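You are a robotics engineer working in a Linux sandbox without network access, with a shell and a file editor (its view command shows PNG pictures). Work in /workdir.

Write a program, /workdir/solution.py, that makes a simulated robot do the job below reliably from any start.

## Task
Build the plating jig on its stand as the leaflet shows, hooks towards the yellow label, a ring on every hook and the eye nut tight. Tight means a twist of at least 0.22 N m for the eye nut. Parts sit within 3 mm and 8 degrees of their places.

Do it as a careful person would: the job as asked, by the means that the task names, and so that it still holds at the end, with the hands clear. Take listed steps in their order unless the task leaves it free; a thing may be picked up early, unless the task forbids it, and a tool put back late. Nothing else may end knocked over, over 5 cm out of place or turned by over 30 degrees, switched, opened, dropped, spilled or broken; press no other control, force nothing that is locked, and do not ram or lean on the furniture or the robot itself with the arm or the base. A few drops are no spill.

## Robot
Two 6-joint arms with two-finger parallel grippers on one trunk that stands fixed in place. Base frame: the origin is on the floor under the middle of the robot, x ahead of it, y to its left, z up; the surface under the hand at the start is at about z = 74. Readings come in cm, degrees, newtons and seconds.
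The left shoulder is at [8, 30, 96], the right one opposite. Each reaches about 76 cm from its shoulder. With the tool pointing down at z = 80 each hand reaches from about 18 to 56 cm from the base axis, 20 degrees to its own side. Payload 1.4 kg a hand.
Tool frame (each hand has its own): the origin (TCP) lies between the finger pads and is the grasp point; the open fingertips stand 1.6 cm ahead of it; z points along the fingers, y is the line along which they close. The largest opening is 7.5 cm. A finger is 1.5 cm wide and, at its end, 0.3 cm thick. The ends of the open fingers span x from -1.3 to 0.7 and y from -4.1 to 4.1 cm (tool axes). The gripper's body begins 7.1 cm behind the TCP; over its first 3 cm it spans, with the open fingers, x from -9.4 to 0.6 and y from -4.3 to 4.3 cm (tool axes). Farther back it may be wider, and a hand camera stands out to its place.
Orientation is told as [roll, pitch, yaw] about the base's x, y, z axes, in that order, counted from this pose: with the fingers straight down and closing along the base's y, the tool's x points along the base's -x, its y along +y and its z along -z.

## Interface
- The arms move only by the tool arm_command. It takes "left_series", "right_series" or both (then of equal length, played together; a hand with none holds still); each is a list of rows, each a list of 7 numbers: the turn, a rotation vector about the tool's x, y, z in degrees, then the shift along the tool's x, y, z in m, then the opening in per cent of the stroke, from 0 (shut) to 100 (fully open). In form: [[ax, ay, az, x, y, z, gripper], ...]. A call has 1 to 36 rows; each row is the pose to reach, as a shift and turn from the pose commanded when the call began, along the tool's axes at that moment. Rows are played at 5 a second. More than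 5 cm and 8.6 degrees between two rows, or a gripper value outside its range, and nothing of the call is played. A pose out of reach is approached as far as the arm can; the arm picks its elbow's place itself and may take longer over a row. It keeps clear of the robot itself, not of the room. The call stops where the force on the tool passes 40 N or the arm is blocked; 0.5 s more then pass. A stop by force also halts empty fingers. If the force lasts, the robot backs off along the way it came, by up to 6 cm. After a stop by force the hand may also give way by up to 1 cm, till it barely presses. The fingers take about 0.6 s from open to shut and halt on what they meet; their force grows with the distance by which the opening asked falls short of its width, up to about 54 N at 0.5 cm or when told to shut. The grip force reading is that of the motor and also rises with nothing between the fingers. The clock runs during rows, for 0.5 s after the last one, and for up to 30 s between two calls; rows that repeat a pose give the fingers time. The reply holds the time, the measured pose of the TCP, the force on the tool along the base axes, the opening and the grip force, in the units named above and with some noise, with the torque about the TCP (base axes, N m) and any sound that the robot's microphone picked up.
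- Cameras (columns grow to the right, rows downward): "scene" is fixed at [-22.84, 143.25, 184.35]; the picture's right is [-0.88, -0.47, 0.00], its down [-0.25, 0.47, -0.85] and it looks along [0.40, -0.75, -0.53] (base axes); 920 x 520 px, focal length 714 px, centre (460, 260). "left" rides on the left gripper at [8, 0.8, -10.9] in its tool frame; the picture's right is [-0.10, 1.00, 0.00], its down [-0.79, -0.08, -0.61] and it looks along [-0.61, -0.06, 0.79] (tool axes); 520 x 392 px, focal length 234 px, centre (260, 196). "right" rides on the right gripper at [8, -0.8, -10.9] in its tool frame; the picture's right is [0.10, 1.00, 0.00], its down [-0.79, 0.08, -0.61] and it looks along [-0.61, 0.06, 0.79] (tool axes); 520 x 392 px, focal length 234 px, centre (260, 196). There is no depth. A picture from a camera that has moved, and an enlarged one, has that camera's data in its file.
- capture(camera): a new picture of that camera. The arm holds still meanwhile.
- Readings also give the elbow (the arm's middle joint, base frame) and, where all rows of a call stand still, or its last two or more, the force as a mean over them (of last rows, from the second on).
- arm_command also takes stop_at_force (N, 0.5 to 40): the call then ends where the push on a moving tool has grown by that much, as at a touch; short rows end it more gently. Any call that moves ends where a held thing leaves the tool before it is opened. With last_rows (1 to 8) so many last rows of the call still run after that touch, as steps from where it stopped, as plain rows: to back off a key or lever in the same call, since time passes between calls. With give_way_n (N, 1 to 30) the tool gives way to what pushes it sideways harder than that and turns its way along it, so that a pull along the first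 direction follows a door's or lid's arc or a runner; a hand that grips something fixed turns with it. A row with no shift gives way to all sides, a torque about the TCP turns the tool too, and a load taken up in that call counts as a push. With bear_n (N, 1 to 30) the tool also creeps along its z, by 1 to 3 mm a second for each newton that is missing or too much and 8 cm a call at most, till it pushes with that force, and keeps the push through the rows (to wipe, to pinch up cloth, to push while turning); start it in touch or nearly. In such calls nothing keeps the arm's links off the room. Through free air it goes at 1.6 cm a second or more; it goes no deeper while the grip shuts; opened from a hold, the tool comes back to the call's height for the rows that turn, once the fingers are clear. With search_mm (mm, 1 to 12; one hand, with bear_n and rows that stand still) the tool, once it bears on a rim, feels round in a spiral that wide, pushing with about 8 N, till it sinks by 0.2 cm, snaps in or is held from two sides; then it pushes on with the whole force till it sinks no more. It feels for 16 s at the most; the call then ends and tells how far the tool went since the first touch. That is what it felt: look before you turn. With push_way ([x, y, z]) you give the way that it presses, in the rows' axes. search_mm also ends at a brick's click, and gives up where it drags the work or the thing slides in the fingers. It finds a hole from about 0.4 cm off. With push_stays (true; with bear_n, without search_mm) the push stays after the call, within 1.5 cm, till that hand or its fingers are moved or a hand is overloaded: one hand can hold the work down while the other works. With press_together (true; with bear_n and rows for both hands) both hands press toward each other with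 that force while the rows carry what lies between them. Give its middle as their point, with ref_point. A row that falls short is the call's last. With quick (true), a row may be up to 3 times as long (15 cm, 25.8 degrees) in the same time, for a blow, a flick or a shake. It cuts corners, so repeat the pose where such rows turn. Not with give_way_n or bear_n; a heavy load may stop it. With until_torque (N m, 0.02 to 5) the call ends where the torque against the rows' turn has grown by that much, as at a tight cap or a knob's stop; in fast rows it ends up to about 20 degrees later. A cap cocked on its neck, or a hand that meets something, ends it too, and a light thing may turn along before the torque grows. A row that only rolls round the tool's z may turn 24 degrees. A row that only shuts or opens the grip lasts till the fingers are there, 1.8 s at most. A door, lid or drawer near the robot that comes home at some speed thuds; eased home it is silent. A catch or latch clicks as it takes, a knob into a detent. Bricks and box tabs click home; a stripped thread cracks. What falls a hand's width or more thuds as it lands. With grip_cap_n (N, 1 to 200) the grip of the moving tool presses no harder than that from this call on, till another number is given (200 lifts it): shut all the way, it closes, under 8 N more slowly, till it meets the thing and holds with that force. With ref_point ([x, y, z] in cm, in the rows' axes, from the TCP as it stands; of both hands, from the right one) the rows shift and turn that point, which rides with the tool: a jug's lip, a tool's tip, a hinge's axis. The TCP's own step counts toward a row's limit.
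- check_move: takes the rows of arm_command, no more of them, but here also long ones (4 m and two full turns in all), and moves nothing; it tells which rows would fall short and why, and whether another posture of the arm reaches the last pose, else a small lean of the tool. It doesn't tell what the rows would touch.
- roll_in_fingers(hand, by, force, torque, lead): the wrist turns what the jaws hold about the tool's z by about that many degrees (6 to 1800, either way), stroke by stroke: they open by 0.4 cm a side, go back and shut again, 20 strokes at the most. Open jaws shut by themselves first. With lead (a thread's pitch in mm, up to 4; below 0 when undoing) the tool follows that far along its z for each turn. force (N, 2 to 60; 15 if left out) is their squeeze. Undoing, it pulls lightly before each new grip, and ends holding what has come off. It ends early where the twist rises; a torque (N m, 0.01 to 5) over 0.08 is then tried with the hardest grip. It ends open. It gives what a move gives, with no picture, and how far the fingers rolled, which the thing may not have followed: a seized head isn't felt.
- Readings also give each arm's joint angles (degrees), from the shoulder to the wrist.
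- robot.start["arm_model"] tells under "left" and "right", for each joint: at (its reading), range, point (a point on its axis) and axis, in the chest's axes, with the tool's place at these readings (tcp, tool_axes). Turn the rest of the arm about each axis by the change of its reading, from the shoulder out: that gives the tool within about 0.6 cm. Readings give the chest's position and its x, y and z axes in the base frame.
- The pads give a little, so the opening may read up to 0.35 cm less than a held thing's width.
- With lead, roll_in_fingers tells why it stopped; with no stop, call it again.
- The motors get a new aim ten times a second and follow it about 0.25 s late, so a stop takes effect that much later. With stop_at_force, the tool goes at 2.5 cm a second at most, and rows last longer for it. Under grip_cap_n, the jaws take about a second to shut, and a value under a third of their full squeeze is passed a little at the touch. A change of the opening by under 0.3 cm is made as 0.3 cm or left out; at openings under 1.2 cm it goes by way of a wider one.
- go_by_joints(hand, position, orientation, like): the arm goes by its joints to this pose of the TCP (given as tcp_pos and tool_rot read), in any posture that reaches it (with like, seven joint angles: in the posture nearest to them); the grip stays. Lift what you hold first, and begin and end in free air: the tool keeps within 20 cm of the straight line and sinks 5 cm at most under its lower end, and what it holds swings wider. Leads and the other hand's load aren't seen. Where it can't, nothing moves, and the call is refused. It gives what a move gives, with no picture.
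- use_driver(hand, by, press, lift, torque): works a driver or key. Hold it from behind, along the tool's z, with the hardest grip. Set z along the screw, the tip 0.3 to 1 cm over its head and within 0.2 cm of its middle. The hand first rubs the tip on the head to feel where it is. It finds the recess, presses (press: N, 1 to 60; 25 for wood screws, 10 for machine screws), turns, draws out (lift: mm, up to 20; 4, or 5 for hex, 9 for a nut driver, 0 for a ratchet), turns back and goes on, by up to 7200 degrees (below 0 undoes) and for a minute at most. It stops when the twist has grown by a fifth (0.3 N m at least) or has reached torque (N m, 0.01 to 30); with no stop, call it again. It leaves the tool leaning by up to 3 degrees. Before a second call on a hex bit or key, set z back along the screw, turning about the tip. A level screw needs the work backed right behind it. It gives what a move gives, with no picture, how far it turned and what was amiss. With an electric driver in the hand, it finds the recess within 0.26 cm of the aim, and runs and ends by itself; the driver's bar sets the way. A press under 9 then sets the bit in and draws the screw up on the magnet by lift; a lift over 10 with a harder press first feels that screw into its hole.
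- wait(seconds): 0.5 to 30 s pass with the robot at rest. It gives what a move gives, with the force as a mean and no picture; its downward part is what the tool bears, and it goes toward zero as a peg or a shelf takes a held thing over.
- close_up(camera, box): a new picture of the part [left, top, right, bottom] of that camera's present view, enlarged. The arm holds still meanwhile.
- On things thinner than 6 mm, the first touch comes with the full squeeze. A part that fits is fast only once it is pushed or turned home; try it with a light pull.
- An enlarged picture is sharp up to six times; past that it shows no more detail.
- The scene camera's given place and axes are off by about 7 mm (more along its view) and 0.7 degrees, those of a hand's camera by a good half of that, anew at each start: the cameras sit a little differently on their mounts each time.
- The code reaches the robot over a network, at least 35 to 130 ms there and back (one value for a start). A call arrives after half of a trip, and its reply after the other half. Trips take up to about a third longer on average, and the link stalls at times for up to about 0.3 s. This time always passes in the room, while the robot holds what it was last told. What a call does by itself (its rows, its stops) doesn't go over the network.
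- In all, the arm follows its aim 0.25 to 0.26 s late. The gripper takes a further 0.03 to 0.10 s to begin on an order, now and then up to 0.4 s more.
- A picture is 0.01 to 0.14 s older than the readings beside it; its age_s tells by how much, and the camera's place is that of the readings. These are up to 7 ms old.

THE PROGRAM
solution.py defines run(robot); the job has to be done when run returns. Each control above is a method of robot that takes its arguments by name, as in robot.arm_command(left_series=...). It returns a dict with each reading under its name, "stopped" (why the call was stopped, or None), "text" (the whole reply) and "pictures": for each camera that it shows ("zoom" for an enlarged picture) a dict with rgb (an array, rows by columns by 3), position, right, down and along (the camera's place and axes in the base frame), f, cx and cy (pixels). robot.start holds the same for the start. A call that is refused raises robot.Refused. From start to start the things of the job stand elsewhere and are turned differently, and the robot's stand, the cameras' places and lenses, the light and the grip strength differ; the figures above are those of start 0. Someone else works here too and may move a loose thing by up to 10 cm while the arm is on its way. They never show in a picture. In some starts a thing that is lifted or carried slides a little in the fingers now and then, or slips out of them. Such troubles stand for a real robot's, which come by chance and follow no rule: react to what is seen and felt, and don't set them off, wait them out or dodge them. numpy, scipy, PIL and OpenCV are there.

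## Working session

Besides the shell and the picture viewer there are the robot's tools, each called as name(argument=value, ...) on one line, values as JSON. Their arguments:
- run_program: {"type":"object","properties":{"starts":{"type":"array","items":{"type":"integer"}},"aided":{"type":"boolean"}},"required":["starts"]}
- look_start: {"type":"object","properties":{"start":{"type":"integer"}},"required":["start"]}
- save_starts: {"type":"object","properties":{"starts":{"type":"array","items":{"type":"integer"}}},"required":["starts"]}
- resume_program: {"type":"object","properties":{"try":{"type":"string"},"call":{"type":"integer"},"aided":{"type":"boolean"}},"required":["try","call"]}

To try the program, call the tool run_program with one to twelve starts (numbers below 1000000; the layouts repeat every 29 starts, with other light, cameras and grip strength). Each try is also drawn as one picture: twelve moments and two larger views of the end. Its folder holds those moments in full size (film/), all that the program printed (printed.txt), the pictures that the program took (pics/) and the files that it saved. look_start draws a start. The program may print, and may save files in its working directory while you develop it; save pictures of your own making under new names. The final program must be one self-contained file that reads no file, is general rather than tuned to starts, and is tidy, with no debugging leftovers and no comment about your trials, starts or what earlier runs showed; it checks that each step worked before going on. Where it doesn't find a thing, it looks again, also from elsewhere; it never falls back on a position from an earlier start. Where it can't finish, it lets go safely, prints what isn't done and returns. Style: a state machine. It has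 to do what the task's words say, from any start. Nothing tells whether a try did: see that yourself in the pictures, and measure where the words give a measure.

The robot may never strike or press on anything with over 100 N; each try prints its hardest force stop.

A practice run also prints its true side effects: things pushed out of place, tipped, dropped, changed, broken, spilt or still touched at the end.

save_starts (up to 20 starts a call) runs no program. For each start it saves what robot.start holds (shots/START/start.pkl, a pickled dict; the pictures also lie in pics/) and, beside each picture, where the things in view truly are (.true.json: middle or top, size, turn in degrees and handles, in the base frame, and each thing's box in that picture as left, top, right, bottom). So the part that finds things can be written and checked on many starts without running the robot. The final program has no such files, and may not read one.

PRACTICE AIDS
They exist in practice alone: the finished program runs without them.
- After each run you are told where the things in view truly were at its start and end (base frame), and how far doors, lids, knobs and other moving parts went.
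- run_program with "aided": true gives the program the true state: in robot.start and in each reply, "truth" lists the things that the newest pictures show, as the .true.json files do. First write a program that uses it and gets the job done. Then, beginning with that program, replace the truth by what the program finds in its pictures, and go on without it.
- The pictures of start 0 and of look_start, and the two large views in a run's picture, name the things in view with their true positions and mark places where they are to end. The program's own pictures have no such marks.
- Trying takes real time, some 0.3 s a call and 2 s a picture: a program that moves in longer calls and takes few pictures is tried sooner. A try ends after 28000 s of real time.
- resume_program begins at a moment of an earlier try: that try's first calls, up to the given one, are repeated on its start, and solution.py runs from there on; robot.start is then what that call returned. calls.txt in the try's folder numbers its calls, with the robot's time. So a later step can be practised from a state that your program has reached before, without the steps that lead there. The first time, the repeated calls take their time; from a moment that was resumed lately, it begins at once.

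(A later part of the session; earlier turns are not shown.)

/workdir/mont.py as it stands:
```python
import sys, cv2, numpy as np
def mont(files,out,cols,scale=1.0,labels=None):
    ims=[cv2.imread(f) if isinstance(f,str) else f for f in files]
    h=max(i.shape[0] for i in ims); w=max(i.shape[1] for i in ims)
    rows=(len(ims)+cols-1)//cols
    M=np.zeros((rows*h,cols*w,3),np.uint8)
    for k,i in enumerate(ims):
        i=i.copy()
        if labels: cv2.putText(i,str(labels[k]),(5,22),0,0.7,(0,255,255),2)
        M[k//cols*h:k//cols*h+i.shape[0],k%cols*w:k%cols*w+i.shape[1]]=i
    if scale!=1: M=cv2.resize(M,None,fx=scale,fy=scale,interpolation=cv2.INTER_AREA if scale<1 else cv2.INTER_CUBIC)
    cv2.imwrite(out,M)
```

```bash
cd /workdir; sed -n 1,330p src/g_job.py
```

```text
# ---------------------------------------------------------------- the job

FIRST_LOOKOUTS = ((52, 15), (52, 45), (52, -10))
LOOKOUTS = ((-17, 5), (-15, 35), (8, 33), (0, 0), (-15, -26), (2, -28), (10, -10), (-22, -8), (12, 14), (-5, 20))
AROUND = ((0, 0), (-10, 0), (0, 14), (0, -14), (10, 0))
IN_GRIP = spread(0.12, 0.03, 0.12, 1.0, 2.0, 1.0)
RING_IN_GRIP = spread(0.15, 0.04, 0.15, 5.0, 4.0, 3.0)
SLIDING = spread(0.4, 0.05, 0.4, 5.0, 10.0, 4.0)
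DROPPED_IN_SLOT = spread(0.15, 1.2, 0.04, 2.0, 5.0, 1.0)
ASKEW = 6.5
THREAD_LEAD, FULL_TWIST, ENOUGH_TWIST = 0.16, 0.35, 0.3
PATIENCE, MOST_STEPS = 9, 700


class Builder:
    """The state machine: each state does its step, checks it and returns the next state."""

    def __init__(self, robot):
        self.bench = Bench(robot)
        self.planner = Planner(self.bench)
        self.berths, self.given_up, self.inspected = [], [], False
        self.plan, self.goal, self.escape = None, None, []
        self.troubles = self.searches = 0
        self.swing, self.wound, self.undoing, self.idle_twists = None, 0.0, False, [0.1]

    def run(self):
        state = self.survey
        for _ in range(MOST_STEPS):
            try:
                state = state()
            except (Trouble, ArithmeticError, LookupError, ValueError) as trouble:
                print(f"{state.__name__}: {trouble}")
                self.troubles += 1
                state = self.recover if self.troubles < 2 * PATIENCE else None
            if state is None:
                break
        self.finish()

    # ------------------------------------------------------------ finding

    def near_stand(self, offset):
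        return self.bench.all_of("stand")[0].world()[:2, 3] + offset

    def scan_spot(self, spot, fallen):
        """Scans a part of the table with a hand that can see it."""
        bench, (x, y) = self.bench, spot
        points = block((x - 4, x + 4), (y - 4, y + 4), (TABLE + 1,))
        for hand in bench.hands[::1 if y > 5 else -1]:
            bench.park(hand.partner)
            if bench.go_and_see(hand, points, (28, 40) if fallen else (38, 52), (40, 75) if x > 45 else (58, 80),
                                left_out=bench.things, alone=True):
                bench.scan(hand, points, fallen)
                return

    def survey(self):
        bench = self.bench
        for hand in bench.hands:
            if hand.pose()[2, 3] < TABLE + 20:
                hand.line(shift(-8, 0, 14) @ hand.pose(), 1.0)
                bench.park(hand)
        for spot in FIRST_LOOKOUTS * 3:
            if not bench.all_of("stand"):
                self.scan_spot(spot + 2 * RANDOM.normal(size=2), False)
        for count, offset in enumerate(LOOKOUTS * 3 * len(bench.all_of("stand"))):
            if count < 5 or bench.missing():
                self.scan_spot(self.near_stand(offset) + RANDOM.normal(size=2) * count / 8, False)
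        return self.begin if bench.all_of("stand") and bench.all_of("leaflet") else None

    def begin(self):
        corners = np.vstack([carry(T, shape.corners) for shape, T in self.bench.solids()])
        self.bench.surveyed, self.bench.edges = True, ConvexHull(corners[:, :2]).equations
        self.berths = post_berths(self.bench.all_of("stand")[0])
        return self.choose

    def seek(self, thing):
        """Looks at a thing from up to three sides, with empty hands; says whether it is where it should be."""
        bench = self.bench
        for elevations, aside in (((12, 42), 0), ((40, 70), 25), ((20, 55), -25)):
            points = thing.corners()
            for hand in bench.hands[::1 if points[0, 1] > 5 else -1]:
                azimuths = azimuth_of(points[0] - hand.origin[:3, 3]) / 2 + aside + np.array([-25, 25])
                if bench.go_and_see(hand, points, (22, 36), elevations, azimuths, [thing.parent, thing], alone=True):
                    if bench.look_at(hand, thing):
                        return True
                    break
        return False

    def dropped_in(self, thing):
        """Looks whether a lost part has dropped into a berth, or a slot of the rack, right below it."""
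        slots = [Berth(kind, rack, slot, None, DROPPED_IN_SLOT)
                 for kind, slot in RING_SLOTS for rack in self.bench.all_of("rack")]
        last_seen = thing.world()
        for berth in self.next_berths() + slots:
            if berth.kind == thing.kind and np.all(np.abs(berth.place() - last_seen)[:2, 3] < berth.catchment):
                thing.put(berth.anchor, berth.rest, berth.slack)
                if self.seek(thing):
                    if berth not in slots:
                        self.fill(berth, thing)
                    return
        thing.lose(last_seen)

    def search(self):
        """Looks for parts that have moved or fallen: where they were last, round there, then all over the table."""
        bench = self.bench
        self.searches += 1
        lost = [thing for thing in bench.things if thing.lost and not thing.sought]
        for thing in lost:
            self.dropped_in(thing)
            thing.sought = True
        kinds = {thing.kind for thing in lost} or set(bench.missing())
        spots = [thing.world()[:2, 3] + offset for thing in lost for offset in AROUND]
        for spot in spots + [self.near_stand(offset) for offset in LOOKOUTS]:
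            if kinds.intersection(bench.missing()):
                self.scan_spot(spot + self.searches * RANDOM.normal(size=2), True)
        for berth in self.berths:
            if berth.thing is not None and berth.thing.lost and berth.kind not in bench.missing():
                berth.thing = None
        return self.choose

    # ------------------------------------------------------------ choosing

    def empty_berths(self):
        return [berth for berth in self.berths if berth.thing is None and berth not in self.given_up]

    def next_berths(self):
        """The empty berths of the leaflet's next step."""
        empty = self.empty_berths()
        return [berth for berth in empty if berth is empty[0] or berth.kind == empty[0].kind in RING_KINDS]

    def loose(self, *kinds):
        """The parts of these kinds that are still to be used, nearest first."""
        placed = [berth.thing for berth in self.berths]
        parts = [thing for kind in kinds for thing in self.bench.all_of(kind)
                 if thing not in placed and not thing.tries["given up"]]
        return sorted(parts, key=lambda thing: thing.world()[0, 3])

    def choose(self):
        berths = self.next_berths()
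        if any(thing.lost and not thing.sought for thing in self.bench.things):
            return self.search
        if not berths:
            return None if self.inspected else self.inspect
        things = self.loose(berths[0].kind)
        if not things and self.searches < 2:
            return self.search
        if self.troubles >= PATIENCE:
            return self.give_up
        if things and things[0].kind == "nut" and things[0].support() == "stand":
            return self.face_nut
        self.planner.whim = np.clip(0.5 * (self.troubles - 1), 0, 2)
        plans = (self.planner.ring_plans(things, berths) if berths[0].kind in RING_KINDS else
                 self.planner.stack_plans(self.loose(*STACK_KINDS), self.empty_berths()))
        self.plan = next(filter(None, plans), None)
        if self.plan is None:
            self.troubles += PATIENCE // 3
        return self.choose if self.plan is None else self.reach

    def give_up(self):
        """Goes on without one ring; without a part of the stack nothing more can be built."""
        berths = self.next_berths()
        self.given_up += berths[:1] if berths[0].kind in RING_KINDS else self.berths
        if self.plan is not None and self.plan.thing.kind == berths[0].kind:
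            self.plan.thing.tries["given up"] += 1
        self.troubles = 0
        return self.choose

    # ------------------------------------------------------------ picking

    def reach(self):
        """Brings the open hand before the part and looks whether that is still as planned."""
        bench, (hand, thing, grasp, hold, _) = self.bench, self.plan
        hand.opening, planned = hold.width + GAPE, thing.world() @ grasp
        bench.make_room(hand, planned @ shift(z=[-STAND_OFF, 0]))
        bench.travel(hand, planned @ shift(z=-STAND_OFF))
        thing.stir(0.3)
        if not bench.look_at(hand, thing):
            if thing.support() == "table" or thing.support() != "hand" and not self.seek(thing):
                thing.lose(thing.world())
            raise Trouble(f"the {thing.kind} does not show before the hand")
        distance, angle = apart(planned, thing.world() @ grasp)
        if distance > 1.2 or angle > 12:
            raise Trouble(f"the {thing.kind} is not as it was seen")
        return self.grasp

    def grasp(self):
        hand, thing, grasp, hold, _ = self.plan
        self.escape = [hand.pose()]
        hand.line(thing.world() @ grasp @ shift(z=-1.5), 0.4)
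        self.bench.look_at(hand, thing)
        T = thing.world() @ grasp
        hand.line(T, 0.2, free=False)
        back = unit(-T[:3, 2] + [0, 0, 0.5 * (thing.support() == "table")])
        hand.settle(T, 1.2 * back, np.array([0.2, 0.2, 0.2]))
        if np.linalg.norm(hand.miss(T)) > 0.6:
            hand.adrift = True
            raise Trouble(f"the fingers did not get round the {thing.kind}")
        error = step_of(inverse(hand.pose()) @ thing.world() @ grasp)
        if not max(hold.width - 0.5, 0.1) < hand.grip(0, 4) < hold.width + 0.4:
            raise Trouble(f"the {thing.kind} is not between the fingers")
        held, support = nudge(error * [1, 0, 1, 0, 1, 0]) @ inverse(grasp), thing.support()
        thing.put(hand.tool, held, in_own_axes(RING_IN_GRIP if thing.kind in RING_KINDS else IN_GRIP, held),
                  in_own_axes(SLIDING, held))
        hand.load, hand.hold, self.escape = thing, hold, []
        if support == "hand":
            return self.part_hands
        if not hold.lifts:
            return self.pull
        return self.straighten if support == "bar" else self.lift

    def lift(self):
        """Raises the part. A ring that binds in its slot is held loosely and wagged, or else left there."""
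        hand, thing = self.plan.hand, self.plan.thing
        start = hand.pose()
        T = shift(z=LIFT) @ start
        hand.line(T, 0.3, free=False)
        if hand.miss(T)[2] < -LIFT / 2:
            hand.grip(0, 2, LOOSE_SQUEEZE)
            hand.stir_round(T, 0.35, 0.0)
            hand.grip(0, 3)
            thing.stir(0.7)
        if hand.miss(T)[2] < -LIFT / 2:
            hand.line(start, 0.2, free=False)
            hand.load, self.escape = None, [start @ shift(z=-STAND_OFF)]
            thing.lose(thing.world())
            raise Trouble(f"the {thing.kind} does not come up")
        self.bench.look(hand, [thing])
        return self.bring

    def pull(self):
        self.goal = self.plan.berth.rest
        self.plan.hand.line(self.way_in()[-1], 0.25, free=False)
        return self.release

    def offer(self):
        """Holds a ring out for the other hand, which takes it in a way that suits a hook."""
        bench, (giver, ring, *_) = self.bench, self.plan
        ring.tries["offered"] += 1
        self.troubles += ring.tries["offered"] > 2
        found = self.planner.handover(giver, self.next_berths()) if ring.tries["offered"] % 5 else None
        if found is None:
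            return self.put_aside
        joints, plan = found
        bench.park(plan.hand)
        bench.travel(giver, giver.frames(joints)[-1])
        ring.stir(0.15)
        bench.look(giver, [ring])
        self.plan, bench.giver = plan, giver.parts() + [(CAMERA, giver.pose())]
        return self.reach

    def part_hands(self):
        taker, giver = self.plan.hand, self.plan.hand.partner
        giver.load, self.bench.giver = None, []
        giver.grip(giver.hold.width + LET_GO, 3)
        giver.line(giver.pose() @ shift(z=-2 * STAND_OFF), 0.3)
        self.bench.park(giver)
        self.bench.look(taker, [taker.load])
        return self.bring

    # ------------------------------------------------------------ placing

    def way_in(self):
        """The tool's poses on the way into the berth, by the newest beliefs."""
        return self.plan.berth.base() @ self.plan.berth.way @ self.goal @ inverse(self.plan.thing.T)

    def bring(self):
        """Carries the part to where the way into a berth begins."""
        hand, thing, _, _, berth = self.plan
        berths = [each for each in self.next_berths() if each.kind == thing.kind and self.troubles < PATIENCE]
        found = self.planner.deliver(hand, [berth] if berth.anchor is None else berths)
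        if found is None:
            return self.offer if thing.kind in RING_KINDS and berths else self.put_aside
        berth, self.goal = found
        self.plan = self.plan._replace(berth=berth)
        self.bench.make_room(hand, self.way_in()[:1])
        self.bench.travel(hand, self.way_in()[0])
        if berth.anchor is None:
            return self.set_down
        return self.hang if thing.kind in RING_KINDS else self.thread

    def watchers(self, points, azimuths, elevations):
        """The free hand, if it can be brought to see the points, and the working one."""
        hand, thing, _, _, berth = self.plan
        other = hand.partner
        placed = self.bench.go_and_see(other, points, (22, 36), elevations, azimuths, [berth.anchor, thing])
        return [other, hand] if placed else [hand]

    def watch_stud(self):
        """Looks at the stud and the part over it; says whether both showed."""
        hand, thing, _, _, berth = self.plan
        azimuths = np.sort(azimuth_of(hand.pose()[:, 2]) + hand.sign * np.array([50, 105]))
        points = carry(berth.base(), block((-0.7, 0.7), (-0.7, 0.7), (STUD_TOP - 2.5, STUD_TOP + 3)))
        watchers = self.watchers(points, azimuths, (8, 35))[::-1]
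        return np.array([self.bench.look(each, [berth.anchor, thing], points) for each in watchers], bool).any(0).all()

    def thread(self):
        """Brings the part over the stud, then lowers it down the post."""
        hand, thing, _, _, berth = self.plan
        berth.anchor.stir(0.2)
        thing.stir(0.15)
        if not self.watch_stud():
            raise Trouble(f"the {thing.kind} does not show over the stud")
        tolerance = {"tube": 0.25, "bar": 0.15}.get(thing.kind, 0.08)
        for _ in range(3):
            T = self.on_post(berth.entry + 0.6)
            hand.line(T, 0.15)
            hand.settle(T, (0, 0, 1.2), np.array([tolerance, tolerance, 0.45]))
            self.watch_stud()
            if np.linalg.norm(hand.miss(self.on_post(0))[:2]) < 1.5 * tolerance:
                break
        self.escape = [self.way_in()[0]]
        if thing.kind == "nut":
            berth.rest, self.wound, self.undoing = self.goal, 0.0, False
            self.lower(-0.25, 0.08, 0.5)
            return self.release
        self.lower(berth.entry - 1.0, 0.08, 0.6)
        return self.slide

    def slide(self):
        """Takes the part past the post's shoulder and down to its berth."""
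        hand, berth = self.plan.hand, self.plan.berth
        self.bench.make_room(hand, self.way_in())
        stages = [(berth.entry - 3.4, 0.12, 0.7)] * int(berth.entry > 3.5)
        stages += [(rise, 0.35, 1.5) for rise in berth.way[2:-1, 2, 3]] + [(0, 0.3, 0.4)]
        for stage in stages:
            if not self.lower(*stage):
                break
        return self.release
```

```bash
cd /workdir; sed -n 331,700p src/g_job.py
```

```text
    def on_post(self, rise):
        """The tool's pose when the part is so high above its berth."""
        return self.plan.berth.base() @ shift(z=rise) @ self.goal @ inverse(self.plan.thing.T)

    def lower(self, rise, pace, tolerance):
        """Lowers the part and says whether it got there; where it catches, stirs it with more and more pressure.

        A part that jams below the post's shoulder is held loosely, so that it can straighten itself.
        """
        hand, T = self.plan.hand, self.on_post(rise)
        hand.line(T, pace, free=False)
        if hand.miss(T)[2] > tolerance and self.past_shoulder():
            hand.grip(0, 2, LOOSE_SQUEEZE)
            hand.line(T, 0.1, free=False)
        for radius, press in ((0.15, 0.7), (0.25, 1.5), (0.35, 2.0), (0.2, 4.0)):
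            if hand.miss(T)[2] > tolerance:
                hand.stir_round(T, radius, press)
        if hand.miss(T)[2] > tolerance and not self.past_shoulder():
            raise Trouble(f"the {self.plan.thing.kind} does not go down the post")
        return hand.miss(T)[2] <= tolerance

    def past_shoulder(self):
        return self.plan.hand.miss(self.on_post(self.plan.berth.entry - 3.0))[2] < 0

    def watch_hook(self, whole_bar=False):
        """Looks at bar and ring, first from the front; says for each look whether they showed."""
        _, ring, _, _, berth = self.plan
        bar, seen = berth.anchor, []
        points = np.vstack([ring.corners(), carry(berth.place(), ring.shape.corners)])
        for hand in self.watchers(points, (-40, 40), (8, 40)):
            if whole_bar:
                self.bench.look(hand, [bar.parent, bar], bar.corners())
            seen.append(self.bench.look(hand, [bar, ring], points, 2.5))
        return np.array(seen, bool)

    def way_over_hook(self):
        """The way in, but with the hook aimed at the middle of what the fingers leave open of the ring."""
        way, ring = self.way_in(), self.plan.thing
        outward = unit(self.goal[:3, :3] @ (carry(inverse(ring.T), (0, 0, 1.2)) * [0, 1, 1]))
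        return shift(*np.outer([0.3, 0.3, 0.3, 0.15, 0], self.plan.berth.base()[:3, :3] @ outward).T) @ way

    def hang(self):
        """Slips the ring over its hook and looks whether it is round it."""
        hand, ring, _, _, berth = self.plan
        bar = berth.anchor
        bar.stir(0.8)
        for share in (0.2, 0.7, 0.7):
            held = ring.T
            ring.stir(share)
            if not self.watch_hook(whole_bar=True).any(0).all():
                raise Trouble(f"the {ring.kind} does not show before its hook")
            if apart(held, ring.T)[0] < 0.5:
                break
        way = self.way_over_hook()
        self.bench.make_room(hand, way)
        self.escape = [way[0]]
        hand.line(way[1], 0.15)
        hand.settle(way[1], -1.2 * berth.base()[:3, 0], np.array([0.5, 0.25, 0.25]))
        self.escape = [way[2], way[0]]
        hand.trace(np.concatenate([between(hand.pose(), way[2]), between(way[2], way[3])]), 0.1, free=False)
        bar.stir(0.8)
        ring.stir(0.4)
        seen = self.watch_hook().any(0).all()
        x, y, z = (inverse(berth.base() @ berth.dip) @ ring.world())[:3, 3]
        if not seen or x < -0.65 or math.hypot(y, z) > 1.2:
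            raise Trouble(f"the {ring.kind} did not go over its hook")
        return self.seat

    def straighten(self):
        """A ring that hung askew has been gripped again; this lifts it off the hook's dip, to seat it anew."""
        hand, ring, _, _, berth = self.plan
        berth.thing, seen = None, inverse(berth.base()) @ ring.world()
        self.goal = berth.goals[np.argmin([apart(seen, goal)[1] for goal in berth.goals] + 30 * berth.costs)]
        self.escape = list(self.way_over_hook()[[3, 2, 0]])
        hand.line(shift(z=0.6) @ self.way_in()[-1], 0.1, free=False)
        self.bench.look(hand, [berth.anchor, ring], ring.corners(), 2.5)
        return self.seat

    def seat(self):
        way = self.way_over_hook()
        self.escape = list(way[[3, 2, 0]])
        self.plan.hand.line(way[-1], 0.1, free=False)
        return self.release

    def set_down(self):
        self.plan.thing.stir(0.15)
        self.bench.look(self.plan.hand, [self.plan.thing])
        self.plan.hand.line(self.way_in()[-1], 0.2, free=False)
        return self.release

    def put_aside(self):
        """Sets the held part on a free spot of the table, to take it anew."""
        berth = self.planner.aside(self.plan.hand)
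        if berth is None:
            raise Trouble(f"there is no room for the {self.plan.thing.kind}")
        self.plan, self.troubles = self.plan._replace(berth=berth), self.troubles + 1
        return self.bring

    def release(self):
        hand, thing, _, hold, berth = self.plan
        hand.load, self.escape = None, [hand.pose() @ shift(z=-STAND_OFF)]
        thing.put(berth.anchor, berth.rest, berth.slack)
        hand.grip(hold.width + LET_GO, 3)
        self.back_out()
        return self.check_ring if thing.support() == "bar" else self.check

    def check(self):
        hand, thing, _, _, berth = self.plan
        if not (self.bench.look_at(hand, thing) or self.seek(thing)):
            thing.lose(thing.world())
            raise Trouble(f"the {thing.kind} does not show where it was put")
        if berth.anchor is None:
            thing.tries["moved"] += 1
        else:
            self.fill(berth, thing)
        return self.choose

    def check_ring(self):
        """A ring counts as hung when it shows from the front; if it hangs askew, it is gripped once more."""
        _, ring, _, _, berth = self.plan
        berth.anchor.stir(0.4)
        self.fill(berth, ring)
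        seen = self.watch_hook()[:-1, 1]
        if not (seen.any() or self.seek(ring)):
            ring.lose(ring.world())
            raise Trouble(f"the {ring.kind} is not on its hook")
        turned = np.degrees(rotation_vector(ring.T[:3, :3]))
        if math.hypot(turned[2], turned[0] * (ring.kind == "triangle ring")) > ASKEW and ring.tries["seated"] < 2:
            ring.tries["seated"] += 1
            self.plan = self.planner.direct([ring], [berth])
            return self.choose if self.plan is None else self.reach
        return self.choose

    def fill(self, berth, thing):
        """Books a part as placed; a bar brings four hooks. The nut counts only once it is tight."""
        if thing.kind != "nut":
            berth.thing, self.troubles, self.searches, self.inspected = thing, 0, 0, False
        if thing.kind == "bar":
            kind = RING_KINDS[sum(each.kind == "bar" and each.thing is not None for each in self.berths) - 1]
            after = self.berths.index(berth) + 1
            self.berths[after:after] = [HookBerth(kind, thing, place) for place in HOOK_PLACES]

    def inspect(self):
        """Looks once more at every ring, as later steps may have knocked one off."""
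        hooks = [berth for berth in self.berths if berth.kind in RING_KINDS and berth.thing is not None]
        for berth in sorted(hooks, key=lambda berth: berth.rest[1, 3]):
            ring, sought = berth.thing, berth.thing.lost
            ring.put(berth.anchor, berth.rest, berth.slack)
            berth.anchor.stir(0.4)
            if not self.seek(ring):
                ring.lose(ring.world())
                ring.sought = sought
        self.inspected = True
        return self.choose

    # ------------------------------------------------------------ the nut

    def round_stud(self, T, degrees):
        """Poses that carry T clockwise round the stud, sinking with the thread."""
        base, angles = self.plan.berth.base(), np.linspace(0, degrees, int(abs(degrees) / 3) + 1)
        return base @ shift(z=-THREAD_LEAD * angles / 360) @ turn("z", -angles) @ inverse(base) @ T

    def stroke(self):
        """Where the next stroke grips the nut's eye, flat or across, and how far it can turn from there."""
        nut, (pitch, middle), sense = self.plan.thing, self.swing, -1 if self.undoing else 1
        unused = (55 + sense * (middle - azimuth_of(nut.world()[:, 0]))) % 90
        eye = carry(self.plan.berth.base(), (0, 0, nut.T[2, 3] + EYE_CENTRE))
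        return shift(*eye) @ pointing(middle + sense * (55 - unused), pitch) @ shift(z=-0.2), sense * (100 - unused)

    def face_nut(self):
        """Brings an open hand before the nut on the stud."""
        nut = self.loose("nut")[0]
        hand, *self.swing = self.planner.swing(nut)
        self.plan = Plan(hand, nut, None, Hold(None, WIDE_GAPE - GAPE, 0), self.next_berths()[0])
        hand.opening = WIDE_GAPE
        self.bench.park(hand.partner)
        self.bench.travel(hand, self.stroke()[0] @ shift(z=-STAND_OFF))
        self.bench.look_at(hand, nut)
        return self.wind

    def twist(self):
        return self.plan.hand.reply[self.plan.hand.side + "_wrist_torque"][2]

    def wind(self):
        """One stroke: the open hand swings back round the nut's eye, grips it and turns it."""
        hand, nut = self.plan.hand, self.plan.thing
        hand.line(self.stroke()[0], 1.0)
        self.escape = [hand.pose() @ shift(z=-STAND_OFF)]
        nut.stir(0.4)
        if not self.bench.look_at(hand, nut):
            nut.lose(nut.world())
            raise Trouble("the nut does not show on the stud")
        T, degrees = self.stroke()
        distance, angle = apart(hand.pose(), T)
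        if distance > 0.35 or angle > 5:
            hand.line(T, 0.5)
        else:
            T = shift(*-hand.miss(T)) @ hand.pose()
        if hand.grip(0, 3) < 0.3:
            raise Trouble("the nut is not between the fingers")
        before = hand.pose()
        ran = hand.trace(self.round_stud(T, degrees), 0.55, free=False, press=1.0,
                         until_torque=0.6 if self.undoing else 0.27)
        self.book_turn(before)
        if not self.undoing and (not ran or self.twist() > np.median(self.idle_twists) + 0.12):
            return self.tighten
        self.idle_twists += [] if self.undoing else [self.twist()]
        hand.grip(WIDE_GAPE, 3)
        self.undoing &= self.wound > -90 and ran
        if self.wound > 8 * 360:
            raise Trouble("the nut does not come tight")
        return self.wind

    def book_turn(self, before):
        """Moves the nut by as much as the hand has turned it."""
        hand, nut, _, _, berth = self.plan
        turned = (azimuth_of(before[:, 1]) - azimuth_of(hand.pose()[:, 1]) + 180) % 360 - 180
        nut.T = berth.rest = shift(z=-THREAD_LEAD * turned / 360) @ nut.T @ turn("z", -turned)
        self.wound += turned
        self.escape = [hand.pose() @ shift(z=-STAND_OFF)]

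    def tighten(self):
        """Turns on in small steps and reads the twist, less what the arm's own friction shows as twist."""
        hand, nut, _, _, berth = self.plan
        before, twists = hand.pose(), [0.0]
        path, spare = hand.solve(self.round_stud(before, 24)[1:])
        for goal in path[np.minimum.accumulate(spare) > 0]:
            hand.steer([goal] * 3, free=False)
            twists.append(self.twist() - np.median(self.idle_twists))
            if twists[-1] > FULL_TWIST or len(twists) > 3 and twists[-1] < max(max(twists) - 0.07, 0.08):
                break
        hand.line(hand.pose(), 0.3, free=False)
        self.book_turn(before)
        hand.grip(WIDE_GAPE, 3)
        if max(twists) < ENOUGH_TWIST - 0.02 * min(nut.tries["firm"], 3):
            nut.tries["firm"] += max(twists) > 0.2
            return self.wind
        if self.wound < 540 and nut.T[2, 3] > NUT_SEAT + 0.25:
            self.undoing = True
            raise Trouble("the nut binds above its seat")
        berth.thing, self.troubles = nut, 0
        self.back_out()
        return self.choose

    # ------------------------------------------------------------ when things go wrong, and the end

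    def back_out(self):
        """Leaves a tight place by the poses noted on the way in."""
        while self.escape:
            try:
                self.plan.hand.line(self.escape.pop(0), 0.25, free=False)
            except Trouble as trouble:
                print(f"backing out: {trouble}")

    def recover(self):
        """Backs out, then goes on with the part if it is still held."""
        if not self.berths:
            return self.survey
        if self.escape and self.plan.hand.load is None:
            self.plan.hand.grip(self.plan.hold.width + GAPE, 3)
        self.back_out()
        self.bench.giver = []
        for hand in self.bench.hands:
            if hand.load is not None:
                hand.grip(0)
                self.plan = Plan(hand, hand.load, None, hand.hold, self.plan.berth)
                return self.bring if hand.hold.lifts else self.release
        return self.choose

    def finish(self):
        """Lets go of what is still held, takes the hands clear and tells what is not done."""
        self.bench.giver = []
        for hand in self.bench.hands:
            try:
                if hand.load is not None:
                    height, hand.load = hand.load.corners()[:, 2].min() - TABLE, None
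                    hand.line(shift(z=-height) @ hand.pose(), 0.2, free=False, stop_at_force=20)
                    hand.grip(hand.hold.width + GAPE, 3)
                self.bench.park(hand)
            except Trouble as trouble:
                print(f"the {hand.side} hand is not clear: {trouble}")
        left = Counter(berth.kind for berth in self.berths if berth.thing is None or berth.thing.lost)
        if not self.berths:
            print("Not done: nothing is built, as the stand or the leaflet was not found.")
        elif left:
            print("Not done:", ", ".join(f"{count} x {kind}" for kind, count in left.items()))
        else:
            print("The jig is built.")


def run(robot):
    Builder(robot).run()
```

```bash
cd /workdir; cat dev/hooks.py; cat dev/x6.py; cat /tmp/ctx.sh; cat /tmp/mv.py; cat /tmp/m1.py
```

```text
# ================= practice hooks =================
import pickle, time, os, sys, traceback, types
np.set_printoptions(precision=2, suppress=True, linewidth=200)
class OutOfTime(BaseException): pass
import signal
def _alarm(*a): raise OutOfTime()
try: signal.signal(signal.SIGVTALRM,_alarm);signal.setitimer(signal.ITIMER_VIRTUAL,900)
except Exception: pass
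class Dev: limit=1500; n=0; calls=0; t=0; pend=None; verbose=True; log=None; stop=None
def six(T): return step_of(T)*[1,1,1,57.296,57.296,57.296]
def say(*a):
    if Dev.log is None: Dev.log=open('log.txt','w')
    print(f'[{Dev.t:.0f}s c{Dev.calls}]',*a,flush=True,file=Dev.log)
_print=print
def print(*a,**k):
    if 'file' not in k: say('!!',*a);_print(f'[{Dev.t:.0f}s]',*a,flush=True)
    else: _print(*a,**k)
class Spy:
    def __init__(s,robot): s.r=robot;s.start=robot.start;s.Refused=robot.Refused
    def __getstate__(s): return {}
    def __getattr__(s,name):
        if name.startswith('__') or name=='r': raise AttributeError(name)
        f=getattr(s.r,name)
        def call(**kw):
            if Dev.t>Dev.limit or Dev.calls>Dev.limit*1.2 or time.process_time()>900: raise OutOfTime()
            r=f(**kw);Dev.calls+=1;Dev.t=r.get('time',Dev.t)
            if r.get('stopped'): say('STOPPED',r['stopped'])
            for line in r.get('text','').split('\n'):
                if any(w in line.lower() for w in('sound','heard','microphone','out of reach')): say('  >>',line)
            return r
        return call
def flush_picture():
    if Dev.pend is None: return
    view,name,marks=Dev.pend;Dev.pend=None
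    im=np.ascontiguousarray(view.rgb[:,:,::-1].astype(np.uint8))
    for px,col in marks:
        for p in px: cv2.rectangle(im,(int(p[0]),int(p[1])),(int(p[0]),int(p[1])+1),col,-1)
    cv2.imwrite(name,np.ascontiguousarray(im[::-1,::-1]),[1,88])
_picture=Hand.picture
def picture(self,box=None):
    flush_picture();v=_picture(self,box);Dev.n+=1;v.n=Dev.n;v.side=self.side;v.call=Dev.calls;Dev.pend=(v,f'o{Dev.n:03d}.jpg',[]);return v
Hand.picture=picture
_fit=Bench.fit
def fit(self,view,thing,*a,**k):
    if self.surveyed and getattr(Dev,'keep',0):
        view.refresh();T=thing.world()
        pickle.dump(dict(call=view.call,n=view.n,kind=thing.kind,camera=view.camera,cast=view.cast,T=T,prior=self.belief.relative(thing,view.frame,T[:3,3])[1],slack=thing.slack,
            things=[(t.kind,t.world()) for t in self.things if t is not thing and not t.lost],hands=[(h.width,h.frames(h.joints)) for h in self.hands],held=any(h.load is thing for h in self.hands)),open('fits.pkl','ab'))
    r=_fit(self,view,thing,*a,**k);f=thing.last_fit
    if r is not None:
        if Dev.pend and Dev.pend[0] is view:
            view.refresh();Dev.pend[2].append((view.project(outline(view,thing.shape,thing.world(),self.hiders(thing),7)[0]),(255,0,255) if r else (0,0,255)))
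    if Dev.verbose and (self.surveyed or (thing.kind not in RING_KINDS and r is not None)): say(f'  p{view.n} {view.side[0]} f{view.focal:.0f} {thing.kind} {"ok" if r else "NO"} q{f.quality:.2f} n{f.count} s{f.surprise:.0f}',f.step*[1,1,1,57.3,57.3,57.3])
    return r
Bench.fit=fit
_steer=Hand.steer
def steer(self,goals,free=True,**o):
    before=self.joints.copy();r=_steer(self,goals,free,**o);T=self.frames(goals[-1])[-1]
    pickle.dump(dict(side=self.side,call=Dev.calls,state=getattr(Dev,'state',''),ran=r,free=free,goals=np.array(goals),before=before,aim=self.aim.copy(),reading=self.reading.copy(),joints=self.joints.copy(),heading=self.heading.copy(),lag=self.lag.copy(),
        load=self.load and (self.load.kind,self.load.T),ft=self.reply[self.side+'_ft_force']+self.reply[self.side+'_wrist_torque']),open('moves.pkl','ab'))
    say(f'  mv {self.side[0]} {len(goals)} at',self.pose()[:3,3],'miss',self.miss(T),f'{apart(self.pose(),T)[1]:.1f} F',self.reply[self.side+'_ft_force'],'w',self.width,self.reply[self.side+'_grasp_force']);return r
Hand.steer=steer
_grip=Hand.grip
def grip(self,*a,**k):
    r=_grip(self,*a,**k);say('  grip',a,r,self.reply[self.side+'_grasp_force']);return r
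Hand.grip=grip
def report(bench):
    for t in bench.things:
        if t.kind not in RING_KINDS: say(t.kind,six(t.world()),'LOST'*t.lost)
    for h in bench.hands: say(h.side,h.linkage.offsets,six(h.base.T),'lag',h.lag.T.ravel(),'cast',h.cast)
def checkpoint(b,name):
    m=types.ModuleType(__name__);m.__dict__.update(globals());old=sys.modules.get(__name__);sys.modules[__name__]=m
    for h in b.bench.hands: h.reply={k:v for k,v in h.reply.items() if k!='pictures'}
    pickle.dump((b,Dev.calls,Dev.n),open(name,'wb'))
    if old is not None: sys.modules[__name__]=old
class Unp(pickle.Unpickler):
    def find_class(s,mod,name): return globals()[name] if name in globals() and not mod.startswith(('numpy','scipy','builtins','collections')) else super().find_class(mod,name)
def restore(name,robot):
    b,Dev.calls,Dev.n=Unp(open(name,'rb')).load()
    for h in b.bench.hands: h.robot=robot
    for t in b.bench.things: t.shape=SHAPES[t.kind]
    return b
def traced(name):
    f=getattr(Builder,name)
    def g(self):
        say(f'== {name}',f'cpu {time.process_time():.0f}');Dev.state=name
        if name in('choose',):
            checkpoint(self,f'ck{Dev.calls:04d}.pkl')
            if not getattr(Dev,'rep',0): Dev.rep=1;report(self.bench)
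            if getattr(Dev,'only',None): self.berths=[b for k,b in enumerate(self.berths) if k in Dev.only];Dev.only=None
            if Dev.stop and Dev.stop(self): return None
        try: r=f(self)
        except Trouble: raise
        except Exception: print('BUG',traceback.format_exc());raise
        if r is not None and r.__name__=='reach':
            p=self.plan;say('  plan',p.hand.side,p.thing.kind,p.thing.world()[:3,3],'z',(p.thing.world()@p.grasp)[:3,2],'cost %.2f'%p.hold.cost,'w',p.hold.width,'to',(p.berth.base()@p.berth.rest)[:3,3])
        return r
    g.__name__=name;setattr(Builder,name,g)
for _n in 'survey search choose give_up reach grasp lift pull offer part_hands bring thread slide hang straighten seat set_down put_aside release check check_ring face_nut wind tighten inspect recover finish'.split():
    if hasattr(Builder,_n): traced(_n)
def go(robot,ck=None,state='survey'):
    try:
        robot=Spy(robot);b=Builder(robot) if ck is None else restore(ck,robot)
        if state!='survey': b.survey=getattr(b,state)
        b.run()
        report(b.bench)
    except OutOfTime: _print('OUT OF TIME')
    finally: flush_picture()
def run(robot):
    Dev.keep=1;Dev.limit=2000
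    go(robot)
#!/bin/bash
# run time before after
f=/workdir/runs/$1/log.txt; n=$(grep -n "^\[$2s .*!!" $f | head -1 | cut -d: -f1); echo "=== $1 $2"; sed -n "$((n-$3)),$((n+$4))p" $f | grep -v "== \(recover\|choose\|reach\|grasp\|release\|bring\)" | cut -c1-150 | sed 's/  */ /g'
import sys;sys.path.insert(0,'/workdir')
from mont import mont
run=sys.argv[1];ks=[int(k) for k in sys.argv[2:]]
mont([f'/workdir/runs/{run}/o{k:03d}.jpg' for k in ks],'/workdir/v/a.png',4 if len(ks)>6 else 3,0.8 if len(ks)>6 else 1,ks)
import pickle,sys,numpy as np
np.set_printoptions(precision=1,suppress=True,linewidth=200)
def moves(run):
    f=open(f'/workdir/runs/{run}/moves.pkl','rb');out=[]
    while True:
        try: out.append(pickle.load(f))
        except EOFError: return out
if __name__=='__main__':
    for m in moves(sys.argv[1]):
        if int(sys.argv[2])<=m['call']<=int(sys.argv[3]):
            print(m['call'],m['side'],m['state'],len(m['goals']),'before',m['before'],'goal',m['goals'][-1],'now',m['joints'],'aim',m['aim'])
            if len(sys.argv)>4: print(m['goals'][::3])
```

```bash
cd /workdir; for r in runs/022_start1*; do echo "== $r"; grep '!!' $r/log.txt | cut -c1-170 | head -30; done
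```

```text
== runs/022_start130
[97s c63] !! bring: the bar slipped out
[125s c81] !! bring: the bar slipped out
[481s c271] !! reach: the bar is not as it was seen
[536s c295] !! grasp: the bar is not between the fingers
[551s c303] !! grasp: the bar is not between the fingers
[565s c312] !! grasp: the bar is not between the fingers
[570s c316] !! reach: the bar is not as it was seen
[580s c323] !! grasp: the bar is not between the fingers
[591s c331] !! grasp: the bar is not between the fingers
[602s c339] !! grasp: the bar is not between the fingers
[616s c348] !! grasp: the bar is not between the fingers
[637s c359] !! Not done: 2 x bar, 1 x tube, 1 x washer, 1 x nut
== runs/022_start131
[1098s c561] !! anchoring the left arm: a move was refused: it found no way there; nothing moved
[1102s c564] !! grasp: the fingers did not get round the washer
[1426s c722] !! The jig is built.
== runs/022_start132
[417s c240] !! reach: the bar does not show before the hand
[566s c315] !! reach: the triangle ring does not show before the hand
[623s c344] !! grasp: the triangle ring is not between the fingers
[822s c443] !! bring: the bar slipped out
[880s c474] !! bring: the bar slipped out
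[914s c509] !! bring: there is no free way
[924s c510] !! bring: there is no free way
[934s c511] !! bring: there is no free way
[1015s c551] !! reach: the small ring is not as it was seen
[1069s c574] !! backing out: a pose is out of reach
[1568s c805] !! The jig is built.
== runs/022_start133
[1068s c563] !! thread: the nut does not go down the post
[1372s c695] !! The jig is built.
== runs/022_start134
[546s c306] !! reach: the triangle ring is not as it was seen
[573s c317] !! grasp: the triangle ring is not between the fingers
[584s c334] !! hang: a pose is out of reach
[584s c334] !! backing out: a pose is out of reach
[623s c348] !! backing out: a pose is out of reach
[710s c393] !! grasp: the triangle ring is not between the fingers
[1013s c548] !! grasp: the small ring is not between the fingers
[1134s c607] !! grasp: the washer is not between the fingers
[1190s c634] !! thread: the washer does not go down the post
[1561s c801] !! The jig is built.
== runs/022_start135
[522s c268] !! reach: the triangle ring does not show before the hand
[550s c278] !! grasp: the triangle ring is not between the fingers
[858s c434] !! reach: the small ring is not as it was seen
[971s c480] !! backing out: a pose is out of reach
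[1414s c675] !! The jig is built.
== runs/022_start136
[981s c547] !! seat: a pose is out of reach
[981s c547] !! backing out: a pose is out of reach
[981s c547] !! backing out: a pose is out of reach
[981s c547] !! backing out: a pose is out of reach
[989s c549] !! offer: there is no free way
[1005s c550] !! offer: there is no free way
[1017s c551] !! offer: there is no free way
[1031s c552] !! bring: there is no free way
[1039s c553] !! bring: there is no free way
[1044s c554] !! bring: there is no free way
[1048s c555] !! bring: there is no free way
[1053s c556] !! bring: there is no free way
[1059s c557] !! bring: there is no free way
[1064s c558] !! bring: there is no free way
[1069s c559] !! bring: there is no free way
[1074s c560] !! bring: there is no free way
[1079s c561] !! bring: there is no free way
[1100s c565] !! Not done: 1 x small ring, 1 x washer, 1 x nut
== runs/022_start137
[170s c101] !! reach: the large ring is not as it was seen
[623s c341] !! grasp: the triangle ring is not between the fingers
[790s c435] !! reach: the small ring is not as it was seen
[920s c497] !! hang: a pose is out of reach
[1026s c541] !! backing out: a pose is out of reach
[1490s c763] !! The jig is built.
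== runs/022_start138
[956s c500] !! seat: a pose is out of reach
[956s c500] !! backing out: a pose is out of reach
[956s c500] !! backing out: a pose is out of reach
[956s c500] !! backing out: a pose is out of reach
[958s c501] !! bring: there is no free way
[964s c502] !! bring: there is no free way
[971s c503] !! bring: there is no free way
[977s c504] !! bring: there is no free way
[985s c505] !! bring: there is no free way
[991s c506] !! bring: there is no free way
[999s c507] !! bring: there is no free way
[1005s c508] !! bring: there is no free way
[1012s c509] !! bring: there is no free way
[1020s c510] !! bring: there is no free way
[1026s c511] !! bring: there is no free way
[1033s c512] !! bring: there is no free way
[1039s c513] !! bring: there is no free way
[1046s c514] !! bring: there is no free way
[1052s c515] !! bring: there is no free way
[1059s c516] !! bring: there is no free way
[1078s c520] !! Not done: 2 x small ring, 1 x washer, 1 x nut
== runs/022_start139
[755s c435] !! reach: the small ring is not as it was seen
[935s c524] !! reach: the nut is not as it was seen
[952s c536] !! thread: the nut does not show over the stud
[954s c539] !! thread: the nut does not show over the stud
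[1247s c669] !! The jig is built.
== runs/022_start140
[131s c79] !! grasp: the bar is not between the fingers
[145s c87] !! grasp: the bar is not between the fingers
[159s c95] !! grasp: the bar is not between the fingers
[175s c105] !! grasp: the bar is not between the fingers
[189s c113] !! grasp: the bar is not between the fingers
[202s c121] !! grasp: the bar is not between the fingers
[216s c129] !! grasp: the bar is not between the fingers
[229s c137] !! grasp: the bar is not between the fingers
[244s c145] !! grasp: the bar is not between the fingers
[258s c149] !! Not done: 3 x bar, 2 x tube, 1 x washer, 1 x nut
== runs/022_start141
[147s c103] !! reach: the bar does not show before the hand
[428s c256] !! reach: the arm did not get there: out of its reach
[429s c258] !! reach: the arm did not get there: out of its reach
[431s c260] !! reach: the arm did not get there: out of its reach
[433s c262] !! reach: the arm did not get there: out of its reach
[434s c264] !! reach: the arm did not get there: out of its reach
[436s c266] !! reach: the arm did not get there: out of its reach
[438s c268] !! reach: the arm did not get there: out of its reach
[439s c270] !! reach: the arm did not get there: out of its reach
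[441s c272] !! reach: the arm did not get there: out of its reach
[458s c283] !! Not done: 2 x bar, 1 x tube, 1 x washer, 1 x nut
```

```bash
cd /workdir; sed -n '/\[1[0-9][0-9]s/p' runs/022_start140/log.txt | sed -n 1,90p | cut -c1-170 | sed 's/  */ /g'; ls runs/022_start140 | head -30; cat runs/022_start140/printed.txt | head -40
```

```text
[102s c61] mv l 7 at [71.09 17.18 76.58] miss [ 0.02 -0.21 0.08] 0.3 F [-8.2, 1.8, 1.3] w 4.8 0.1
[102s c62] p27 l f1168 washer ok q0.62 n101 s6 [ 0.45 0.29 -0.13 0.71 1.02 6.74]
[105s c63] mv l 10 at [72.41 17.34 75.77] miss [ 0.02 -0.19 0.29] 0.3 F [-8.3, 2.1, 3.2] w 4.78 0.1
[108s c64] mv l 9 at [72.43 17.42 75.72] miss [ 0.02 -0.07 0.23] 0.4 F [-9.3, 1.2, 2.2] w 4.8 0.0
[109s c65] grip (0, 4) 2.5 57.7
[109s c65] == lift cpu 12
[112s c66] mv l 6 at [72.4 17.55 78.41] miss [-0.09 0.06 -0.37] 0.3 F [0.5, 1.2, -2.5] w 2.5 57.7
[112s c67] p28 l f1168 washer ok q0.75 n106 s13 [-0.44 -0.06 0.02 0.84 2.27 -0.89]
[112s c67] == bring cpu 12
[115s c68] mv l 12 at [60.07 29.48 78.58] miss [ 0.14 0.14 -0.13] 0.7 F [5.8, 1.4, -1.9] w 2.48 58.2
[115s c68] == set_down cpu 12
[115s c69] p29 l f1168 washer ok q0.71 n108 s4 [-0.2 0.23 0.03 0.53 -0.15 -0.31]
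[117s c70] mv l 7 at [59.92 29.43 75.87] miss [-0.04 0.15 0.11] 0.2 F [1.6, -0.3, 2.3] w 2.48 57.6
[117s c70] == release cpu 12
[119s c71] grip (4.1, 3) 4.08 0.1
[121s c72] mv l 7 at [58.02 32.06 78.15] miss [ 0.17 0.17 -0.11] 0.3 F [4.0, 1.9, -2.5] w 4.08 0.1
[121s c72] == check cpu 12
[121s c73] p30 l f1159 washer ok q0.57 n95 s2 [-0.19 0.4 0.29 0.13 -0.42 1.57]
[121s c73] == choose cpu 12
[121s c73] plan left bar [80.06 38.38 74. ] z [ 0.82 -0.11 -0.56] cost 3.00 w 0.56 to [76.2 32.54 74. ]
[121s c73] == reach cpu 12
[124s c74] mv l 9 at [72.2 34.95 78.31] miss [-0.05 -0.2 0.01] 0.4 F [-6.8, -1.1, 1.7] w 2.58 0.0
[124s c75] p31 l f321 bar ok q0.86 n237 s3 [-0.14 0.34 0.25 0.53 -0.04 0.01]
[124s c75] == grasp cpu 12
[127s c76] mv l 7 at [74.17 35.02 76.94] miss [-0.01 -0.04 0.09] 0.2 F [-7.3, -0.7, 2.3] w 2.58 0.2
[127s c77] p32 l f308 bar ok q0.84 n237 s3 [-0.22 0.06 0.13 0.26 -0.06 0.49]
[130s c78] mv l 9 at [75.31 34.84 76.1 ] miss [-0. -0.02 0.09] 0.1 F [-9.2, -0.3, 2.6] w 2.58 0.0
[131s c79] grip (0, 4) 0.0 44.9
[131s c79] !! grasp: the bar is not between the fingers
[131s c79] == recover cpu 13
[133s c80] grip (2.56, 3) 2.6 0.0
[136s c81] mv l 14 at [72.25 34.79 78.17] miss [ 0.04 -0.03 -0.01] 0.2 F [5.1, -0.2, -1.5] w 2.6 0.2
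[136s c81] == choose cpu 13
[136s c81] plan left bar [79.84 38.55 74.01] z [ 0.82 -0.11 -0.56] cost 3.00 w 0.56 to [75.99 32.7 74.01]
[136s c81] == reach cpu 13
[138s c82] mv l 2 at [72.04 35.41 78.11] miss [ 0.02 0.15 -0.09] 0.3 F [6.9, 0.0, -2.2] w 2.6 0.1
[138s c83] p33 l f319 bar ok q0.87 n222 s2 [ 0.17 0.3 0.33 0.15 0.2 -0.65]
[138s c83] == grasp cpu 13
[140s c84] mv l 7 at [74.15 35.1 77. ] miss [-0.04 -0.2 0.05] 0.1 F [-8.6, -1.3, 1.9] w 2.6 0.0
[140s c85] p34 l f309 bar ok q0.83 n241 s1 [-0.22 0.05 -0.01 0.03 -0.01 0.44]
[143s c86] mv l 9 at [75.38 35.05 76.09] miss [ 0.09 -0.05 0.08] 0.4 F [-9.8, -0.2, 2.0] w 2.6 0.0
[145s c87] grip (0, 4) 0.0 44.5
[145s c87] !! grasp: the bar is not between the fingers
[145s c87] == recover cpu 13
[146s c88] grip (2.56, 3) 2.6 0.1
[150s c89] mv l 15 at [71.99 35.46 77.86] miss [0. 0.13 0. ] 0.3 F [7.2, 0.9, -2.3] w 2.6 0.0
[150s c89] == choose cpu 13
[150s c89] plan left bar [79.84 38.75 74.01] z [ 0.82 -0.11 -0.56] cost 3.00 w 0.56 to [76. 32.9 74.01]
[150s c89] == reach cpu 13
[151s c90] mv l 2 at [71.94 35.66 78.18] miss [-0.05 0.13 -0.02] 0.2 F [-0.6, -0.6, -2.2] w 2.6 0.1
[151s c91] p35 l f319 bar ok q0.82 n142 s3 [ 0.17 0.22 0.39 0.09 -0.12 -1.33]
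[151s c91] == grasp cpu 14
[154s c92] mv l 7 at [74.04 35.65 76.88] miss [-0.06 0.13 -0.07] 0.2 F [-8.3, -1.9, 2.0] w 2.6 0.0
[154s c93] p36 l f307 bar ok q0.84 n238 s1 [-0.17 0.03 -0.04 0.03 0.03 0.28]
[157s c94] mv l 9 at [75.33 35.19 76.05] miss [ 0.1 -0.09 0.04] 0.2 F [-7.7, -0.2, 2.3] w 2.6 0.0
[159s c95] grip (0, 4) 0.0 45.0
[159s c95] !! grasp: the bar is not between the fingers
[159s c95] == recover cpu 14
[160s c96] grip (2.56, 3) 2.6 0.1
[164s c97] mv l 15 at [71.85 35.67 78.04] miss [0.01 0.09 0.1 ] 0.3 F [6.5, 0.6, -1.7] w 2.6 0.1
[164s c97] == choose cpu 14
[164s c97] plan left bar [79.86 38.84 74.02] z [ 0.82 -0.13 -0.56] cost 3.00 w 0.56 to [76.03 32.98 74.02]
[164s c97] == reach cpu 14
[166s c98] mv l 2 at [71.62 36.06 77.78] miss [-0.33 0.27 -0.42] 0.5 F [-5.4, -1.8, 1.1] w 2.6 0.0
[168s c100] mv l 2 at [71.77 35.52 77.92] miss [-0.18 -0.26 -0.29] 0.4 F [-3.7, 0.4, 0.2] w 2.6 0.0
[168s c101] p37 l f325 bar ok q0.84 n171 s2 [ 0.06 0.35 0.16 0.16 -0.01 -1.06]
[168s c101] == grasp cpu 14
[170s c102] mv l 7 at [73.92 36. 76.91] miss [-0.06 0.16 0.04] 0.3 F [-7.7, -1.2, 2.0] w 2.6 0.0
[170s c103] p38 l f307 bar ok q0.86 n242 s1 [-0.15 -0.04 -0.01 -0.02 0.01 0.28]
[173s c104] mv l 9 at [75.18 35.56 76.06] miss [0.04 0.06 0.08] 0.1 F [-8.9, -1.1, 2.0] w 2.6 0.1
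[175s c105] grip (0, 4) 0.0 44.5
[175s c105] !! grasp: the bar is not between the fingers
[175s c105] == recover cpu 14
[176s c106] grip (2.56, 3) 2.6 0.0
[180s c107] mv l 15 at [71.84 35.69 78.02] miss [0.12 0.29 0.19] 0.5 F [7.2, 0.6, -1.5] w 2.6 0.0
[180s c107] == choose cpu 14
[180s c107] plan left bar [79.84 38.97 74.02] z [ 0.82 -0.14 -0.56] cost 3.00 w 0.56 to [76.02 33.11 74.02]
[180s c107] == reach cpu 15
[182s c108] mv l 2 at [71.93 36.17 78.32] miss [0.04 0.11 0.11] 0.1 F [0.7, -0.4, -3.0] w 2.6 0.0
[182s c109] p39 l f318 bar ok q0.85 n224 s3 [ 0.18 0.41 0.31 0.12 -0.24 -1.67]
[182s c109] == grasp cpu 15
[184s c110] mv l 7 at [73.97 36.29 76.88] miss [ 0.04 0.11 -0.05] 0.4 F [-7.3, -1.4, 1.4] w 2.6 0.0
[184s c111] p40 l f306 bar ok q0.84 n239 s1 [-0.1 0.1 -0.05 -0. 0.06 0.27]
[187s c112] mv l 9 at [75.07 35.81 76.03] miss [-0. -0.11 0.04] 0.2 F [-8.9, -1.0, 2.7] w 2.6 0.1
[189s c113] grip (0, 4) 0.0 44.6
[189s c113] !! grasp: the bar is not between the fingers
[189s c113] == recover cpu 15
[190s c114] grip (2.56, 3) 2.6 0.2
[194s c115] mv l 15 at [71.94 36.15 78.27] miss [0.11 0.1 0.1 ] 0.2 F [6.7, 1.4, -1.9] w 2.6 0.0
[194s c115] == choose cpu 15
calls.txt
ck0028.pkl
ck0058.pkl
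ck0073.pkl
ck0081.pkl
ck0089.pkl
ck0097.pkl
ck0107.pkl
ck0115.pkl
ck0123.pkl
ck0131.pkl
ck0139.pkl
ck0147.pkl
film
film.png
fits.pkl
log.txt
moves.pkl
o001.jpg
o002.jpg
o003.jpg
o004.jpg
o005.jpg
o006.jpg
o007.jpg
o008.jpg
o009.jpg
o010.jpg
o011.jpg
o012.jpg
[131s] grasp: the bar is not between the fingers
[145s] grasp: the bar is not between the fingers
[159s] grasp: the bar is not between the fingers
[175s] grasp: the bar is not between the fingers
[189s] grasp: the bar is not between the fingers
[202s] grasp: the bar is not between the fingers
[216s] grasp: the bar is not between the fingers
[229s] grasp: the bar is not between the fingers
[244s] grasp: the bar is not between the fingers
[258s] Not done: 3 x bar, 2 x tube, 1 x washer, 1 x nut
```

```bash
cd /workdir; python /tmp/mv.py 022_start140 31 32 34 40; ls runs/022_start140/film
```

```text
00_0s.png
01_15s.png
02_36s.png
03_51s.png
04_69s.png
05_89s.png
06_112s.png
07_136s.png
08_164s.png
09_184s.png
10_221s.png
11_258s.png
```

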